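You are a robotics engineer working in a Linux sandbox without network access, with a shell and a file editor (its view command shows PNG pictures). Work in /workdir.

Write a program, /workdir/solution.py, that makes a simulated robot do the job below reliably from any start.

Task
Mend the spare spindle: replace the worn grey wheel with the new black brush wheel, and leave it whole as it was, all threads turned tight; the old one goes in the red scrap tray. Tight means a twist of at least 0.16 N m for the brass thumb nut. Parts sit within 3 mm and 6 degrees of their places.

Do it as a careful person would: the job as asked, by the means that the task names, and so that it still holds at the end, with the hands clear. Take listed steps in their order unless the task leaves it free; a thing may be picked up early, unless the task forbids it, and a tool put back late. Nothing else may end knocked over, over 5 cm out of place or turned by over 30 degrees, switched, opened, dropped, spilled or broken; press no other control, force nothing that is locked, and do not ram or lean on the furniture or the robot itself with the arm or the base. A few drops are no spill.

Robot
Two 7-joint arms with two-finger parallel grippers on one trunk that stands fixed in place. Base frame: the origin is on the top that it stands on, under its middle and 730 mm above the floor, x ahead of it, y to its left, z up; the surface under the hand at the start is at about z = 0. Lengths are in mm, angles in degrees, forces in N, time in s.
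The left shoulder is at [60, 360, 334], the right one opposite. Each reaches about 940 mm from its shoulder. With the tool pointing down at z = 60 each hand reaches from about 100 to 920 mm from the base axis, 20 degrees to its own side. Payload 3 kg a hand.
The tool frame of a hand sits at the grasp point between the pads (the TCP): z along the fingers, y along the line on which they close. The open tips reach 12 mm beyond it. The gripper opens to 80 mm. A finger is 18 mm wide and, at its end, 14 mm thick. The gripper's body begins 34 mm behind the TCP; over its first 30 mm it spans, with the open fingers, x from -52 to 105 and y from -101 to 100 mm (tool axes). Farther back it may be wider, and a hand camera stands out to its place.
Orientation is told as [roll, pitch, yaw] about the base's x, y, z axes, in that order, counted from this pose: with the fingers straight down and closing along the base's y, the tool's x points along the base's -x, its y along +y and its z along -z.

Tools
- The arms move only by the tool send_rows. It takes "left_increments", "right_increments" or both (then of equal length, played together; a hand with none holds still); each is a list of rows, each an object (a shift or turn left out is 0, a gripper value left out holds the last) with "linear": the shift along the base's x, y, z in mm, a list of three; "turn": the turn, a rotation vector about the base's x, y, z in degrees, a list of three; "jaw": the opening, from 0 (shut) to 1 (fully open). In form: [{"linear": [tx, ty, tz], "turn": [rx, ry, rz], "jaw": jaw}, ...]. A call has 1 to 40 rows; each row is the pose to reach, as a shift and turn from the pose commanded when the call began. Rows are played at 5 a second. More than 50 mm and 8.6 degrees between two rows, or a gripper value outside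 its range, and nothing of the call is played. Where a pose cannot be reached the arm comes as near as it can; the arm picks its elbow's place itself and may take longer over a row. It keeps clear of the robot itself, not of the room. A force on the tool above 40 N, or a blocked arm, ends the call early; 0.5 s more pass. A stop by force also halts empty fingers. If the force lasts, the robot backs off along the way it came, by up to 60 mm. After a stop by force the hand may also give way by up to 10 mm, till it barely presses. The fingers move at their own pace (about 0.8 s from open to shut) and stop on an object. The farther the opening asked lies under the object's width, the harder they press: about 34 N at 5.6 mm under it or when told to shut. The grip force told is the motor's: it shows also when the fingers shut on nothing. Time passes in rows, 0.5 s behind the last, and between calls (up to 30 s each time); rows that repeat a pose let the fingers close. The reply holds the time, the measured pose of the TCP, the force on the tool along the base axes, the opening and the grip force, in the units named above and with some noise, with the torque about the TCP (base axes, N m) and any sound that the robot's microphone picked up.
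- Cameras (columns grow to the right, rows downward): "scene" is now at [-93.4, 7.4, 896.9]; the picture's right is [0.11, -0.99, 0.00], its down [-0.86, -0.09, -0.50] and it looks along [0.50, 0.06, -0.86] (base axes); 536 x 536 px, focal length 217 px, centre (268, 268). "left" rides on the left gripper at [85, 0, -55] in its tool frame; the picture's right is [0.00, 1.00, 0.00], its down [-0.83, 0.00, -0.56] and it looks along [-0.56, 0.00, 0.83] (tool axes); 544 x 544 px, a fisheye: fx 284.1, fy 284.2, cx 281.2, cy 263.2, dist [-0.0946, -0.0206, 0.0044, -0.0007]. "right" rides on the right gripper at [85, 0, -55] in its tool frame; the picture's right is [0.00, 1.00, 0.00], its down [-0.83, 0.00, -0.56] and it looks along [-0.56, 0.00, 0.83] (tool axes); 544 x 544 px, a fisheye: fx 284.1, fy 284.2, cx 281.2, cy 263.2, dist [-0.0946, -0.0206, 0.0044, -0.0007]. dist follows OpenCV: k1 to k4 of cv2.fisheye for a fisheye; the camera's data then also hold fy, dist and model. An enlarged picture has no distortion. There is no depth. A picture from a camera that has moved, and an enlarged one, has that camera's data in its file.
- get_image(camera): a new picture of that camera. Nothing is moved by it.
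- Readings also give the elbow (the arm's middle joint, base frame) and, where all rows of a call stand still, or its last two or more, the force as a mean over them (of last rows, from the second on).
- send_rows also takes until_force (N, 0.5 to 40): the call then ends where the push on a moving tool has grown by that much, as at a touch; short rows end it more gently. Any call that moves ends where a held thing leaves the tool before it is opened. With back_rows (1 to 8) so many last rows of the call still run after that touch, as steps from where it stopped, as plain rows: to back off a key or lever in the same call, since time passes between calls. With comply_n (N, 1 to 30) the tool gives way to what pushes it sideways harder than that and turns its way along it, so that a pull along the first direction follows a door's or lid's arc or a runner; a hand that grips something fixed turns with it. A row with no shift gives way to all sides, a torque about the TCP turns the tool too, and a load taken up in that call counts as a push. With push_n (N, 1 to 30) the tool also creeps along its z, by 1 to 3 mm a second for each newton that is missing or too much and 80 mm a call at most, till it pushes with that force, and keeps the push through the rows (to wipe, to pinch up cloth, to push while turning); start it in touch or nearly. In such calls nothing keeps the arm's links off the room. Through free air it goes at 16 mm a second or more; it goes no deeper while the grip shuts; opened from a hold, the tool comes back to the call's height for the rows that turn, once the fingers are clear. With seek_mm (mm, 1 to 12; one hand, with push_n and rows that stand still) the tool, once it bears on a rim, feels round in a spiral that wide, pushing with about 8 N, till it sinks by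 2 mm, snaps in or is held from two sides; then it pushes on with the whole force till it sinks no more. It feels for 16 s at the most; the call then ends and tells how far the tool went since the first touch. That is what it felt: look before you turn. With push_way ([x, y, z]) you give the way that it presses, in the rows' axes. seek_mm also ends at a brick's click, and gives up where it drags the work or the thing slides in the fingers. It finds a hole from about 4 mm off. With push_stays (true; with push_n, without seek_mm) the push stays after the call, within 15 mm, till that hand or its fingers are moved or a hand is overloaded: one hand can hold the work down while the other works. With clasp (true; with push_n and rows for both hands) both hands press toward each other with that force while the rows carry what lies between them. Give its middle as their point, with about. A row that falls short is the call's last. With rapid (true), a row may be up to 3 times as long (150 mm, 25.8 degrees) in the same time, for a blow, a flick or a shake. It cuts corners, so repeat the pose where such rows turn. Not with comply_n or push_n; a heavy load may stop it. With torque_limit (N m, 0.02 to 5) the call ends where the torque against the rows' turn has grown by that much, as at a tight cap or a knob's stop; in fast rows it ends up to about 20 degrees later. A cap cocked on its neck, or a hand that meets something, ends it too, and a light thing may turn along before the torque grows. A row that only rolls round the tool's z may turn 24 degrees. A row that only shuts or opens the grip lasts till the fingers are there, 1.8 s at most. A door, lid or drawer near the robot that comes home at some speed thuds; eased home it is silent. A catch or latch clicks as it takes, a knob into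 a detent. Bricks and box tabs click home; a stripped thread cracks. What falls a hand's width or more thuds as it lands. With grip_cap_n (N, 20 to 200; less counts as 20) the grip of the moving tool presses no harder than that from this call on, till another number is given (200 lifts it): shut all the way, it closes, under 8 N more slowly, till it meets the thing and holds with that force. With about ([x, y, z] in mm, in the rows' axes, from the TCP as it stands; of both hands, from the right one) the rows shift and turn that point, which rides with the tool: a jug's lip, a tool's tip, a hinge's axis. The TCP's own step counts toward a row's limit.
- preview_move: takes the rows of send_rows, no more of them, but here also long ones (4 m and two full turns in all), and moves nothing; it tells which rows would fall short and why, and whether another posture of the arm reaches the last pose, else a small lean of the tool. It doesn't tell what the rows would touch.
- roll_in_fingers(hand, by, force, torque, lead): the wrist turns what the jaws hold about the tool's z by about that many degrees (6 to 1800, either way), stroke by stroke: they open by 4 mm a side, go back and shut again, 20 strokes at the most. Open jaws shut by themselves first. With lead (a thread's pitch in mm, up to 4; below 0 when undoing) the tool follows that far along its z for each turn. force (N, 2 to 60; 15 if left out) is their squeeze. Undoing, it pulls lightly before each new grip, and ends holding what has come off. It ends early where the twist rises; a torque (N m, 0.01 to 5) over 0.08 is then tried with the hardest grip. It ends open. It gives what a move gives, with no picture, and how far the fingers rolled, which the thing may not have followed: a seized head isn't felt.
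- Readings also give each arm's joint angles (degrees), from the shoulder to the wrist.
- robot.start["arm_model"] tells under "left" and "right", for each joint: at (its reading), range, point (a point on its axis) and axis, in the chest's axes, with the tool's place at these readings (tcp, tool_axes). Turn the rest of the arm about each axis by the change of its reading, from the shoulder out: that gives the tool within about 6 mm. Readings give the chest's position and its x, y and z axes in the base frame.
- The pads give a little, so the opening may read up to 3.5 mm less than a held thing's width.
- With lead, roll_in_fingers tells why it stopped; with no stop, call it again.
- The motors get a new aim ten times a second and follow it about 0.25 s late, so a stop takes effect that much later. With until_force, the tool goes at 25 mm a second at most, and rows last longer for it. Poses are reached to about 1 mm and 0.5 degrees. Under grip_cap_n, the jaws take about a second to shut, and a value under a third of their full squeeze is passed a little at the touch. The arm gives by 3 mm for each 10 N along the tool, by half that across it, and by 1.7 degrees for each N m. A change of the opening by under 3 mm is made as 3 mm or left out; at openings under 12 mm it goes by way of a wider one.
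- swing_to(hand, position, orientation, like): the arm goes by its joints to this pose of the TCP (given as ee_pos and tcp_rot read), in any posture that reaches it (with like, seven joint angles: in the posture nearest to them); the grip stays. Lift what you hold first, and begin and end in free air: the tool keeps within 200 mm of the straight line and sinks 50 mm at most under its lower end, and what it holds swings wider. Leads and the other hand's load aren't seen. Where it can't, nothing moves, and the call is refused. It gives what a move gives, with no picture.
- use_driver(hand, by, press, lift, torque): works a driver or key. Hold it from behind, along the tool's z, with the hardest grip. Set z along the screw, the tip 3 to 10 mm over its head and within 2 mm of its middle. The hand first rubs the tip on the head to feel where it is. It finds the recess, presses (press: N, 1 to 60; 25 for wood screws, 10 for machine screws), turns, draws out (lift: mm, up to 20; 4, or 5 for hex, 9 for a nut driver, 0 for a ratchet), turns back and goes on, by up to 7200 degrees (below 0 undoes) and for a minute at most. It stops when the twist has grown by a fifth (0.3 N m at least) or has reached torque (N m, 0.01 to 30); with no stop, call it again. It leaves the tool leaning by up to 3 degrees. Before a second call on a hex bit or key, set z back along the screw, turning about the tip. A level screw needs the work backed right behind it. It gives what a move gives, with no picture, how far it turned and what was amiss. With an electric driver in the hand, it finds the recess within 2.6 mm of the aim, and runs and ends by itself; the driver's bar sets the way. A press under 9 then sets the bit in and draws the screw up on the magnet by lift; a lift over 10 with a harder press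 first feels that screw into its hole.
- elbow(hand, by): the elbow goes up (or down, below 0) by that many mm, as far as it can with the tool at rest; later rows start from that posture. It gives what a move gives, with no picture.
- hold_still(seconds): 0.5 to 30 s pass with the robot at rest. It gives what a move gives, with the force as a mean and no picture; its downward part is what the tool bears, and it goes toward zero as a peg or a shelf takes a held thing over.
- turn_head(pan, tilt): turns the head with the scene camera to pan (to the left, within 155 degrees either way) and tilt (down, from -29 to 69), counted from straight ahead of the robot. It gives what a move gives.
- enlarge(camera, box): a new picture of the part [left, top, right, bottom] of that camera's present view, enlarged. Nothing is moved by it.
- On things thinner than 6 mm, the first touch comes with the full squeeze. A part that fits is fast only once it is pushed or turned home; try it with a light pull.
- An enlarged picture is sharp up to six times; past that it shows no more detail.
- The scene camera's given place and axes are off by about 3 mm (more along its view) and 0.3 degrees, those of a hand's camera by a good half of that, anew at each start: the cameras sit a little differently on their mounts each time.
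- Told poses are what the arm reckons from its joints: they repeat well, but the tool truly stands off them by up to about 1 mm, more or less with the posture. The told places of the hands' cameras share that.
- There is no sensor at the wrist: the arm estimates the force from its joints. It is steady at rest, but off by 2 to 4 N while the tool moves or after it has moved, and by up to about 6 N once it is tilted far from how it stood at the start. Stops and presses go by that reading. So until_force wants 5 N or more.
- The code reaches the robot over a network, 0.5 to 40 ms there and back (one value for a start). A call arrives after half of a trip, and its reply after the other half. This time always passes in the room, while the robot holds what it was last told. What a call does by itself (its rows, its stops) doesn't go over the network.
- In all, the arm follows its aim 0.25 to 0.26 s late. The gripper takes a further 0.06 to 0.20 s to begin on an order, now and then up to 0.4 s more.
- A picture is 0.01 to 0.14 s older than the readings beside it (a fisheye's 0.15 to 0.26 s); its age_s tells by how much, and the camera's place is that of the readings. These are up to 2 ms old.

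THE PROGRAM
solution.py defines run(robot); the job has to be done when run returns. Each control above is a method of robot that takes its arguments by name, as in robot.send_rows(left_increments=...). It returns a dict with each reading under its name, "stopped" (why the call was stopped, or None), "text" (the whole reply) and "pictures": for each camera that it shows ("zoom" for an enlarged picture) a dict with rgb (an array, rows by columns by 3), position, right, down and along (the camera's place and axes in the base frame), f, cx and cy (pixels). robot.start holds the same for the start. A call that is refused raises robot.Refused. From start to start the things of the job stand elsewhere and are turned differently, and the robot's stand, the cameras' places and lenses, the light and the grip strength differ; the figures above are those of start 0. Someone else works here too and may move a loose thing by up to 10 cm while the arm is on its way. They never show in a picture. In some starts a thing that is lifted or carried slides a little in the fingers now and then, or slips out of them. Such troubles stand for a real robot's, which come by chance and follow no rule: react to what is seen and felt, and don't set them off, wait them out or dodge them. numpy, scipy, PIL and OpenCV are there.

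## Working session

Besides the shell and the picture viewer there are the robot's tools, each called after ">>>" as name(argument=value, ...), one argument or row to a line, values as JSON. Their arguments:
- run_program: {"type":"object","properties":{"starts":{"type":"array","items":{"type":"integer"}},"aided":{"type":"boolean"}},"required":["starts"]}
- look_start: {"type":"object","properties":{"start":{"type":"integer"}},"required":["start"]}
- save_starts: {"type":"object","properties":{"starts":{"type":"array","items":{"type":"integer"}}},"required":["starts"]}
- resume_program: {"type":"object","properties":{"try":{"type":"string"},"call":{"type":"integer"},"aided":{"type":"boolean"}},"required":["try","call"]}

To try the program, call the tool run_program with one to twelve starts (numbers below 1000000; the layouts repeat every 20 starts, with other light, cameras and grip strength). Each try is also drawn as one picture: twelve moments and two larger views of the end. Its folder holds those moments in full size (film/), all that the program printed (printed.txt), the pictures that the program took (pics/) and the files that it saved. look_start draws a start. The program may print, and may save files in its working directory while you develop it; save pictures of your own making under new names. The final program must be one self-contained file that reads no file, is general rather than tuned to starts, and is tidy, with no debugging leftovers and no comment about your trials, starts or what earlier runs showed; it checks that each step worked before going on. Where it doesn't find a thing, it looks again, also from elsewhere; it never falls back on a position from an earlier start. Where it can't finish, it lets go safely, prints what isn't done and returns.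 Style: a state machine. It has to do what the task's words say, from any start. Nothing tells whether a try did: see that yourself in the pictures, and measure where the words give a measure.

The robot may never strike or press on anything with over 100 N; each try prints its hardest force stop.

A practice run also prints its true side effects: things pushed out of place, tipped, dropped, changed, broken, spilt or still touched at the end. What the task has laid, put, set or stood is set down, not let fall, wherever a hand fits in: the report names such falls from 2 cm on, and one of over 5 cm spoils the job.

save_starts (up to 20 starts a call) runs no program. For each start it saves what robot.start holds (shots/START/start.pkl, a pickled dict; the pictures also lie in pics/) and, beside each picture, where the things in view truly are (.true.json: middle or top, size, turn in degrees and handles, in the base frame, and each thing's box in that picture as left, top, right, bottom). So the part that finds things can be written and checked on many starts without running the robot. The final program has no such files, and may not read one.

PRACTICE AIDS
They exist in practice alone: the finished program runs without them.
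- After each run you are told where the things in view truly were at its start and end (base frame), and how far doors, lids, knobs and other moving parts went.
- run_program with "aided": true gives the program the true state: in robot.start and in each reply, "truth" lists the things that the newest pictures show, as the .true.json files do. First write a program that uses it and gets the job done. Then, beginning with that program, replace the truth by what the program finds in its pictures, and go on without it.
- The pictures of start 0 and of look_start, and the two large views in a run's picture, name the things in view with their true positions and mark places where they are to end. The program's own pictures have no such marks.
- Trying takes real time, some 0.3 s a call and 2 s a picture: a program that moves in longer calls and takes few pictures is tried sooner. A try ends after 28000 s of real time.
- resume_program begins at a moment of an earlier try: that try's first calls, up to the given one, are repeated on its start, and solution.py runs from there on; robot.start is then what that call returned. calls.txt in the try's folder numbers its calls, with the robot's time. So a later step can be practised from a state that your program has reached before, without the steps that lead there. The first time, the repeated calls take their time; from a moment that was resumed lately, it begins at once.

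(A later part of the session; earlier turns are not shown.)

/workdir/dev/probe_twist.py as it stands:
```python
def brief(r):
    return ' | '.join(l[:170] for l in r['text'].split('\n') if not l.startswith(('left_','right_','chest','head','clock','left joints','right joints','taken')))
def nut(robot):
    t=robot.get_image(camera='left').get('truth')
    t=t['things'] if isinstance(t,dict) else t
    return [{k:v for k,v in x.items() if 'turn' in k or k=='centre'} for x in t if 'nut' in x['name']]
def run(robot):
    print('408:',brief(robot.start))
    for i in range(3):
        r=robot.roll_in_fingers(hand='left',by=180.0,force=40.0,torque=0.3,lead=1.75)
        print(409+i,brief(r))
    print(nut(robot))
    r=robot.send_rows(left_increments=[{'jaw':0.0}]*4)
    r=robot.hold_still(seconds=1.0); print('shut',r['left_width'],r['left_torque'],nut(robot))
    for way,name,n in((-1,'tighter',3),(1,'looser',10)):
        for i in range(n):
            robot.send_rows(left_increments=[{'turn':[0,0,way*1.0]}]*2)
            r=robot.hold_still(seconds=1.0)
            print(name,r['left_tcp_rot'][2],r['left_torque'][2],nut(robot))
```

>>> resume_program(
  try="040_start1016",
  call=408,
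  aided=true,
)

```text
start 1016: the program ran to its end; ended at 641 s after 46 calls; force stops 1, the hardest at 40 N; side effects: spindle nut is still touched; picture: runs/041_start1016/film.png
truly, at the start (base frame, mm): black brush wheel middle [234.0, -224.0, 15.0], turned 107.0 degrees; brown brush wheel middle [185.0, -45.0, 85.0], turned -90.0 degrees; calico mop middle [185.0, -45.0, 131.0], turned -90.0 degrees; clamp flange middle [185.0, -45.0, 151.0], turned -90.0 degrees; brass thumb nut middle [185.0, -45.0, 164.0], turned -90.0 degrees; worn grey wheel middle [185.0, -45.0, 55.0], turned -90.0 degrees; spindle scrap top [275.0, 285.0, 4.0], turned -90.0 degrees; leaflet middle [475.0, -213.0, 133.0], turned -85.0 degrees
truly, at the end (base frame, mm): black brush wheel middle [185.0, -45.0, 55.0], turned 137.0 degrees; brown brush wheel middle [185.0, -45.0, 85.0], turned -90.0 degrees; calico mop middle [185.0, -46.0, 131.0], turned 70.0 degrees; clamp flange middle [185.0, -45.0, 151.0], turned -90.0 degrees; brass thumb nut middle [185.0, -45.0, 164.0], turned -129.0 degrees; worn grey wheel middle [271.0, 286.0, 19.0], turned -105.0 degrees; spindle scrap top [275.0, 285.0, 4.0], turned -90.0 degrees; leaflet middle [475.0, -213.0, 133.0], turned -85.0 degrees; red scrap tray middle [275.0, 285.0, 15.0], turned -90.0 degrees
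408: fingers rolled: 180.0 | strokes: 3
409 stops so far: 1, the hardest at 40 N | stopped: the force on the tool passed its limit at 40 N (the readings are from after the stop); the commanded pose is now the measured one | fingers rolled: 106.0 | strokes: 2
410 stops so far: 1, the hardest at 40 N | fingers rolled: 1.0 | strokes: 2 | stopped: the twist at the wrist rose to the torque asked for
411 stops so far: 1, the hardest at 40 N | fingers rolled: 0.0 | strokes: 2 | stopped: the twist at the wrist rose to the torque asked for
[{'centre': [185.0, -45.0, 164.0]}]
shut 34.6 [0.02, 0.2, 0.25] [{'centre': [185.0, -45.0, 164.0]}]
tighter 149.4 0.77 [{'centre': [185.0, -45.0, 164.0]}]
tighter 148.6 0.67 [{'centre': [185.0, -45.0, 164.0]}]
tighter 147.5 0.61 [{'centre': [185.0, -45.0, 164.0]}]
looser 147.6 0.19 [{'centre': [185.0, -45.0, 164.0]}]
looser 148.5 0.1 [{'centre': [185.0, -45.0, 164.0]}]
looser 149.3 0.06 [{'centre': [185.0, -45.0, 164.0]}]
looser 150.3 -0.11 [{'centre': [185.0, -45.0, 164.0]}]
looser 151.2 -0.09 [{'centre': [185.0, -45.0, 164.0]}]
looser 152.3 -0.15 [{'centre': [185.0, -45.0, 164.0]}]
looser 153.2 -0.15 [{'centre': [185.0, -45.0, 164.0]}]
looser 154.3 -0.12 [{'centre': [185.0, -45.0, 164.0]}]
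looser 155.4 -0.14 [{'centre': [185.0, -45.0, 164.0]}]
looser 155.9 -0.2 [{'centre': [185.0, -45.0, 164.0]}]
```

```bash
cd /workdir && cp solution.py dev/probe_twist.py && cp dev/final_040.py solution.py && md5sum solution.py
```

```text
45cc72899ecc51b45a78ed7382ff204a  solution.py
```

>>> run_program(
  starts=[52340,81762,134504,260086,377128,415590,568232,690974,742316,903858],
)

```text
start 52340: the program ran to its end; ended at 627 s after 433 calls; force stops 0; side effects: none; picture: runs/042_start52340/film.png
truly, at the start (base frame, mm): black brush wheel middle [199.0, -290.0, 15.0], turned -84.0 degrees; brown brush wheel middle [185.0, -45.0, 85.0], turned -90.0 degrees; calico mop middle [185.0, -45.0, 131.0], turned -90.0 degrees; clamp flange middle [185.0, -45.0, 151.0], turned -90.0 degrees; brass thumb nut middle [185.0, -45.0, 164.0], turned -90.0 degrees; worn grey wheel middle [185.0, -45.0, 55.0], turned -90.0 degrees; spindle scrap top [275.0, 285.0, 4.0], turned -90.0 degrees; leaflet middle [507.0, -148.0, 133.0], turned -93.0 degrees; red scrap tray middle [275.0, 285.0, 15.0], turned -90.0 degrees
truly, at the end (base frame, mm): black brush wheel middle [184.0, -45.0, 55.0], turned -154.0 degrees; brown brush wheel middle [185.0, -45.0, 85.0], turned -79.0 degrees; red spacer middle [185.0, -46.0, 108.0], turned -80.0 degrees; calico mop middle [185.0, -45.0, 131.0], turned -80.0 degrees; clamp flange middle [186.0, -45.0, 151.0], turned -90.0 degrees; brass thumb nut middle [185.0, -45.0, 164.0], turned -151.0 degrees; worn grey wheel middle [273.0, 286.0, 19.0], turned -105.0 degrees; spindle scrap top [275.0, 285.0, 4.0], turned -90.0 degrees
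The spindle is mended.

start 81762: the program ran to its end; ended at 632 s after 435 calls; force stops 0; side effects: none; picture: runs/042_start81762/film.png
truly, at the start (base frame, mm): black brush wheel middle [266.0, -331.0, 15.0], turned -44.0 degrees; brown brush wheel middle [235.0, -45.0, 85.0], turned -90.0 degrees; calico mop middle [235.0, -45.0, 131.0], turned -90.0 degrees; clamp flange middle [235.0, -45.0, 151.0], turned -90.0 degrees; brass thumb nut middle [235.0, -45.0, 164.0], turned -90.0 degrees; worn grey wheel middle [235.0, -45.0, 55.0], turned -90.0 degrees; spindle scrap top [325.0, 285.0, 4.0], turned -90.0 degrees; leaflet middle [554.0, -1.0, 133.0], turned -98.0 degrees
truly, at the end (base frame, mm): black brush wheel middle [235.0, -45.0, 55.0], turned -74.0 degrees; brown brush wheel middle [236.0, -45.0, 85.0], turned -41.0 degrees; red spacer middle [235.0, -45.0, 108.0], turned -71.0 degrees; calico mop middle [235.0, -45.0, 131.0], turned -79.0 degrees; clamp flange middle [235.0, -45.0, 151.0], turned -80.0 degrees; brass thumb nut middle [235.0, -45.0, 164.0], turned -141.0 degrees; worn grey wheel middle [321.0, 285.0, 19.0], turned -75.0 degrees; spindle scrap top [325.0, 285.0, 4.0], turned -90.0 degrees
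The spindle is mended.

start 134504: the program ran to its end; ended at 630 s after 432 calls; force stops 0; side effects: none; picture: runs/042_start134504/film.png
truly, at the start (base frame, mm): black brush wheel middle [297.0, -279.0, 15.0], turned 45.0 degrees; brown brush wheel middle [285.0, -95.0, 85.0], turned -90.0 degrees; calico mop middle [285.0, -95.0, 131.0], turned -90.0 degrees; clamp flange middle [285.0, -95.0, 151.0], turned -90.0 degrees; brass thumb nut middle [285.0, -95.0, 164.0], turned -90.0 degrees; worn grey wheel middle [285.0, -95.0, 55.0], turned -90.0 degrees; spindle scrap top [375.0, 235.0, 4.0], turned -90.0 degrees; leaflet middle [612.0, -218.0, 133.0], turned -89.0 degrees; red scrap tray middle [375.0, 235.0, 15.0], turned -90.0 degrees
truly, at the end (base frame, mm): black brush wheel middle [285.0, -96.0, 55.0], turned 54.0 degrees; brown brush wheel middle [285.0, -95.0, 85.0], turned -110.0 degrees; calico mop middle [285.0, -95.0, 131.0], turned -70.0 degrees; clamp flange middle [285.0, -96.0, 151.0], turned -90.0 degrees; brass thumb nut middle [285.0, -95.0, 164.0], turned -3.0 degrees; worn grey wheel middle [371.0, 235.0, 19.0], turned -90.0 degrees; spindle scrap top [375.0, 235.0, 4.0], turned -90.0 degrees
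The spindle is mended.

start 260086: the program ran to its end; ended at 639 s after 433 calls; force stops 0; side effects: none; picture: runs/042_start260086/film.png
truly, at the start (base frame, mm): black brush wheel middle [307.0, -368.0, 15.0], turned 52.0 degrees; brown brush wheel middle [235.0, -195.0, 85.0], turned -90.0 degrees; calico mop middle [235.0, -195.0, 131.0], turned -90.0 degrees; clamp flange middle [235.0, -195.0, 151.0], turned -90.0 degrees; brass thumb nut middle [235.0, -195.0, 164.0], turned -90.0 degrees; worn grey wheel middle [235.0, -195.0, 55.0], turned -90.0 degrees; spindle scrap top [325.0, 135.0, 4.0], turned -90.0 degrees; leaflet middle [553.0, -374.0, 133.0], turned -90.0 degrees
truly, at the end (base frame, mm): black brush wheel middle [235.0, -195.0, 55.0], turned 20.0 degrees; brown brush wheel middle [235.0, -195.0, 85.0], turned -90.0 degrees; calico mop middle [235.0, -195.0, 131.0], turned -90.0 degrees; clamp flange middle [235.0, -195.0, 151.0], turned -100.0 degrees; brass thumb nut middle [235.0, -195.0, 164.0], turned -101.0 degrees; worn grey wheel middle [321.0, 135.0, 19.0], turned -90.0 degrees; spindle scrap top [325.0, 135.0, 4.0], turned -90.0 degrees
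The spindle is mended.

start 377128: the program ran to its end; ended at 703 s after 498 calls; force stops 0; side effects: none; picture: runs/042_start377128/film.png
truly, at the start (base frame, mm): black brush wheel middle [275.0, -321.0, 15.0], turned 13.0 degrees; brown brush wheel middle [235.0, -45.0, 85.0], turned -90.0 degrees; calico mop middle [235.0, -45.0, 131.0], turned -90.0 degrees; clamp flange middle [235.0, -45.0, 151.0], turned -90.0 degrees; brass thumb nut middle [235.0, -45.0, 164.0], turned -90.0 degrees; worn grey wheel middle [235.0, -45.0, 55.0], turned -90.0 degrees; spindle scrap top [325.0, 285.0, 4.0], turned -90.0 degrees; leaflet middle [562.0, -111.0, 133.0], turned -91.0 degrees
truly, at the end (base frame, mm): black brush wheel middle [235.0, -45.0, 55.0], turned -46.0 degrees; brown brush wheel middle [235.0, -46.0, 85.0], turned -90.0 degrees; red spacer middle [235.0, -46.0, 108.0], turned -90.0 degrees; calico mop middle [235.0, -45.0, 131.0], turned 30.0 degrees; clamp flange middle [235.0, -45.0, 151.0], turned -90.0 degrees; brass thumb nut middle [235.0, -45.0, 164.0], turned -91.0 degrees; worn grey wheel middle [321.0, 285.0, 19.0], turned -90.0 degrees; spindle scrap top [325.0, 285.0, 4.0], turned -90.0 degrees
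put_on: the black brush wheel sticks on the shaft
The spindle is mended.

start 415590: the program ran to its end; ended at 690 s after 460 calls; force stops 0; side effects: none; picture: runs/042_start415590/film.png
truly, at the start (base frame, mm): black brush wheel middle [289.0, -499.0, 15.0], turned 14.0 degrees; brown brush wheel middle [285.0, -145.0, 85.0], turned -90.0 degrees; calico mop middle [285.0, -145.0, 131.0], turned -90.0 degrees; clamp flange middle [285.0, -145.0, 151.0], turned -90.0 degrees; brass thumb nut middle [285.0, -145.0, 164.0], turned -90.0 degrees; worn grey wheel middle [285.0, -145.0, 55.0], turned -90.0 degrees; spindle scrap top [375.0, 185.0, 4.0], turned -90.0 degrees; leaflet middle [563.0, -142.0, 133.0], turned -105.0 degrees
truly, at the end (base frame, mm): black brush wheel middle [285.0, -145.0, 55.0], turned 75.0 degrees; brown brush wheel middle [285.0, -145.0, 85.0], turned -77.0 degrees; calico mop middle [285.0, -145.0, 131.0], turned -90.0 degrees; clamp flange middle [285.0, -145.0, 151.0], turned -80.0 degrees; brass thumb nut middle [285.0, -145.0, 164.0], turned -90.0 degrees; worn grey wheel middle [371.0, 185.0, 19.0], turned -90.0 degrees; spindle scrap top [375.0, 185.0, 4.0], turned -90.0 degrees
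The spindle is mended.

start 568232: the program ran to its end; ended at 636 s after 434 calls; force stops 0; side effects: none; picture: runs/042_start568232/film.png
truly, at the start (base frame, mm): black brush wheel middle [111.0, -218.0, 15.0], turned 70.0 degrees; brown brush wheel middle [235.0, 5.0, 85.0], turned -90.0 degrees; calico mop middle [235.0, 5.0, 131.0], turned -90.0 degrees; clamp flange middle [235.0, 5.0, 151.0], turned -90.0 degrees; brass thumb nut middle [235.0, 5.0, 164.0], turned -90.0 degrees; worn grey wheel middle [235.0, 5.0, 55.0], turned -90.0 degrees; spindle scrap top [325.0, 335.0, 4.0], turned -90.0 degrees; leaflet middle [510.0, 12.0, 133.0], turned -96.0 degrees
truly, at the end (base frame, mm): black brush wheel middle [235.0, 5.0, 55.0], turned 40.0 degrees; brown brush wheel middle [235.0, 5.0, 85.0], turned -90.0 degrees; red spacer middle [236.0, 5.0, 108.0], turned -90.0 degrees; calico mop middle [235.0, 5.0, 131.0], turned -125.0 degrees; clamp flange middle [235.0, 5.0, 151.0], turned -101.0 degrees; brass thumb nut middle [235.0, 5.0, 164.0], turned -79.0 degrees; worn grey wheel middle [321.0, 335.0, 19.0], turned -94.0 degrees; spindle scrap top [325.0, 335.0, 4.0], turned -90.0 degrees
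The spindle is mended.

start 690974: the program ran to its end; ended at 626 s after 435 calls; force stops 0; side effects: none; picture: runs/042_start690974/film.png
truly, at the start (base frame, mm): black brush wheel middle [267.0, -194.0, 15.0], turned -64.0 degrees; brown brush wheel middle [235.0, -45.0, 85.0], turned -90.0 degrees; calico mop middle [235.0, -45.0, 131.0], turned -90.0 degrees; clamp flange middle [235.0, -45.0, 151.0], turned -90.0 degrees; brass thumb nut middle [235.0, -45.0, 164.0], turned -90.0 degrees; worn grey wheel middle [235.0, -45.0, 55.0], turned -90.0 degrees; spindle scrap top [325.0, 285.0, 4.0], turned -90.0 degrees; leaflet middle [486.0, -74.0, 133.0], turned -88.0 degrees; red scrap tray middle [325.0, 285.0, 15.0], turned -90.0 degrees
truly, at the end (base frame, mm): black brush wheel middle [235.0, -45.0, 55.0], turned 6.0 degrees; brown brush wheel middle [235.0, -45.0, 85.0], turned -90.0 degrees; red spacer middle [235.0, -45.0, 108.0], turned -89.0 degrees; calico mop middle [235.0, -45.0, 131.0], turned -80.0 degrees; clamp flange middle [235.0, -45.0, 151.0], turned -90.0 degrees; brass thumb nut middle [235.0, -45.0, 164.0], turned -172.0 degrees; worn grey wheel middle [321.0, 285.0, 19.0], turned -105.0 degrees; spindle scrap top [325.0, 285.0, 4.0], turned -90.0 degrees
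The spindle is mended.

start 742316: the program ran to its end; ended at 769 s after 540 calls; force stops 0; side effects: none; picture: runs/042_start742316/film.png
truly, at the start (base frame, mm): black brush wheel middle [234.0, -224.0, 15.0], turned 107.0 degrees; brown brush wheel middle [185.0, -45.0, 85.0], turned -90.0 degrees; calico mop middle [185.0, -45.0, 131.0], turned -90.0 degrees; clamp flange middle [185.0, -45.0, 151.0], turned -90.0 degrees; brass thumb nut middle [185.0, -45.0, 164.0], turned -90.0 degrees; worn grey wheel middle [185.0, -45.0, 55.0], turned -90.0 degrees; spindle scrap top [275.0, 285.0, 4.0], turned -90.0 degrees; leaflet middle [475.0, -213.0, 133.0], turned -85.0 degrees
truly, at the end (base frame, mm): black brush wheel middle [185.0, -45.0, 55.0], turned 137.0 degrees; brown brush wheel middle [185.0, -45.0, 85.0], turned -90.0 degrees; red spacer middle [186.0, -45.0, 108.0], turned -110.0 degrees; calico mop middle [185.0, -45.0, 131.0], turned 72.0 degrees; clamp flange middle [185.0, -45.0, 151.0], turned -90.0 degrees; brass thumb nut middle [185.0, -45.0, 164.0], turned 166.0 degrees; worn grey wheel middle [273.0, 286.0, 19.0], turned -105.0 degrees; spindle scrap top [275.0, 285.0, 4.0], turned -90.0 degrees
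pick_up: the clamp flange slipped out
start_nut: the brass thumb nut slipped out
The spindle is mended.

start 903858: the program ran to its end; ended at 624 s after 435 calls; force stops 0; side effects: none; picture: runs/042_start903858/film.png
truly, at the start (base frame, mm): black brush wheel middle [280.0, -274.0, 15.0], turned -180.0 degrees; brown brush wheel middle [235.0, -45.0, 85.0], turned -90.0 degrees; calico mop middle [235.0, -45.0, 131.0], turned -90.0 degrees; clamp flange middle [235.0, -45.0, 151.0], turned -90.0 degrees; brass thumb nut middle [235.0, -45.0, 164.0], turned -90.0 degrees; worn grey wheel middle [235.0, -45.0, 55.0], turned -90.0 degrees; spindle scrap top [325.0, 285.0, 4.0], turned -90.0 degrees; leaflet middle [502.0, -202.0, 133.0], turned -93.0 degrees; red scrap tray middle [325.0, 285.0, 15.0], turned -90.0 degrees
truly, at the end (base frame, mm): black brush wheel middle [235.0, -45.0, 55.0], turned 140.0 degrees; brown brush wheel middle [235.0, -45.0, 85.0], turned -85.0 degrees; calico mop middle [236.0, -45.0, 131.0], turned -90.0 degrees; clamp flange middle [235.0, -45.0, 151.0], turned -90.0 degrees; brass thumb nut middle [235.0, -45.0, 164.0], turned -69.0 degrees; worn grey wheel middle [321.0, 285.0, 19.0], turned -90.0 degrees; spindle scrap top [325.0, 285.0, 4.0], turned -90.0 degrees
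The spindle is mended.
```

View /workdir/runs/042_start742316/film.png

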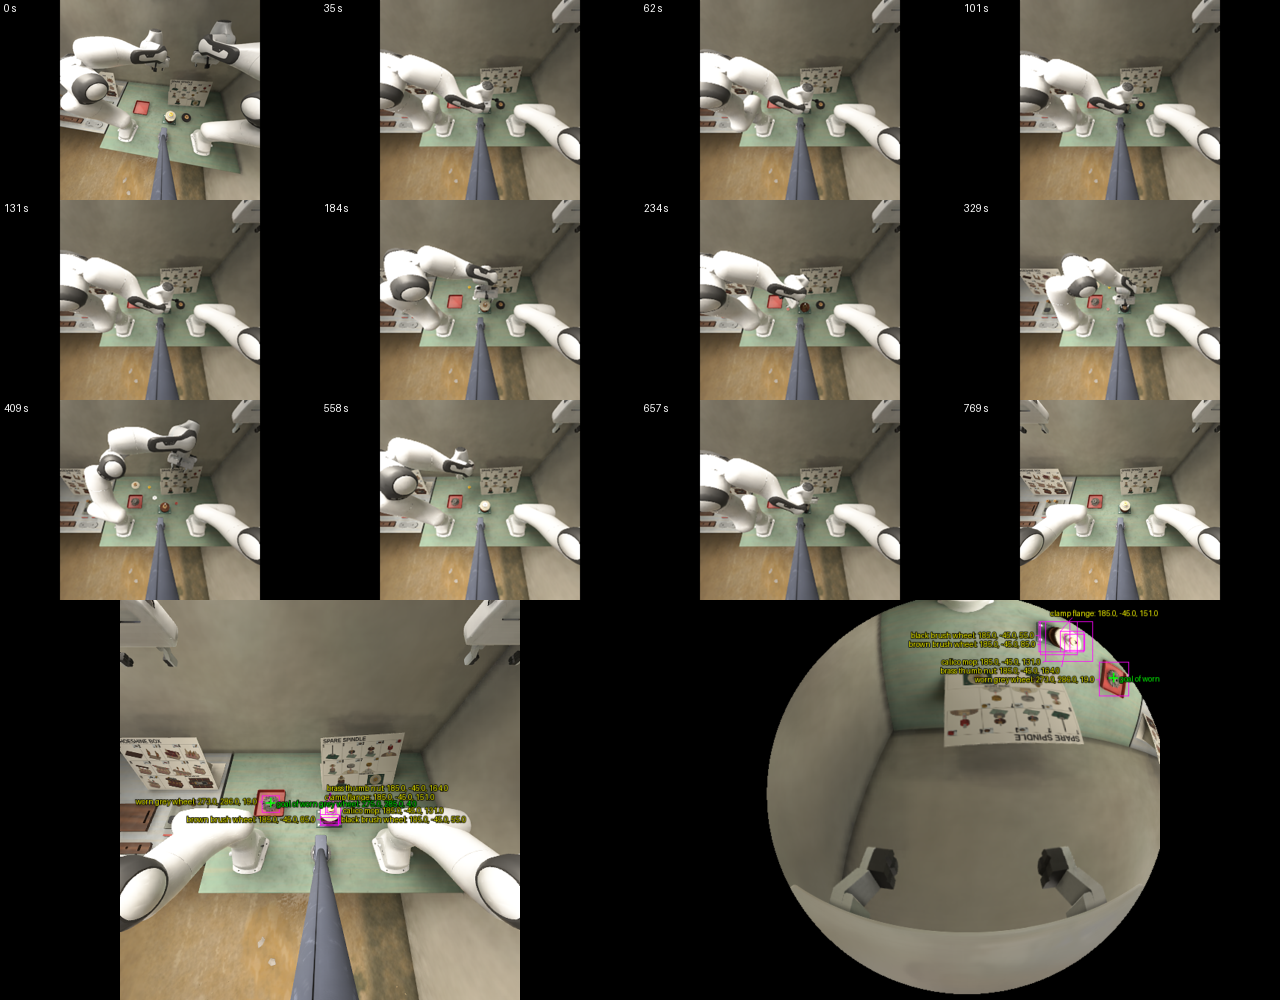

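```bash
cd /workdir && md5sum solution.py runs/039_start1000/solution.py runs/040_start1010/solution.py runs/042_start903858/solution.py && grep -n -E "open\(|pickle|truth|import os|sleep" solution.py; echo "tries with a slip:"; grep -l "slipped out" runs/0{39,40,42}_start*/printed.txt | wc -l; echo "slips:"; cat runs/0{39,40,42}_start*/printed.txt | grep -c "slipped out"; cat runs/0{39,40,42}_start*/printed.txt | cut -c1-70 | sort | uniq -c | sort -rn
```

```text
45cc72899ecc51b45a78ed7382ff204a  solution.py
45cc72899ecc51b45a78ed7382ff204a  runs/039_start1000/solution.py
45cc72899ecc51b45a78ed7382ff204a  runs/040_start1010/solution.py
45cc72899ecc51b45a78ed7382ff204a  runs/042_start903858/solution.py
tries with a slip:
10
slips:
14
     29 The spindle is mended.
      2 start_nut: the brass thumb nut slipped out
      2 park: the brown brush wheel slipped out
      2 park: the brass thumb nut slipped out
      2 examine: the brown brush wheel lies upside down
      1 put_on: the black brush wheel sticks on the shaft
      1 pick_up: the clamp flange slipped out
      1 pick_up: the brown brush wheel slipped out
      1 pick_up: the brass thumb nut slipped out
      1 pick_up: the brass thumb nut is not under the hand
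      1 pick_up: the black brush wheel slipped out
      1 park: the red spacer slipped out
      1 lift_off: the clamp flange slipped out
      1 lift_off: the brown brush wheel slipped out
      1 fetch: the black brush wheel slipped out
      1 Not done: the black brush wheel is not on the spindle; the brown brush
```

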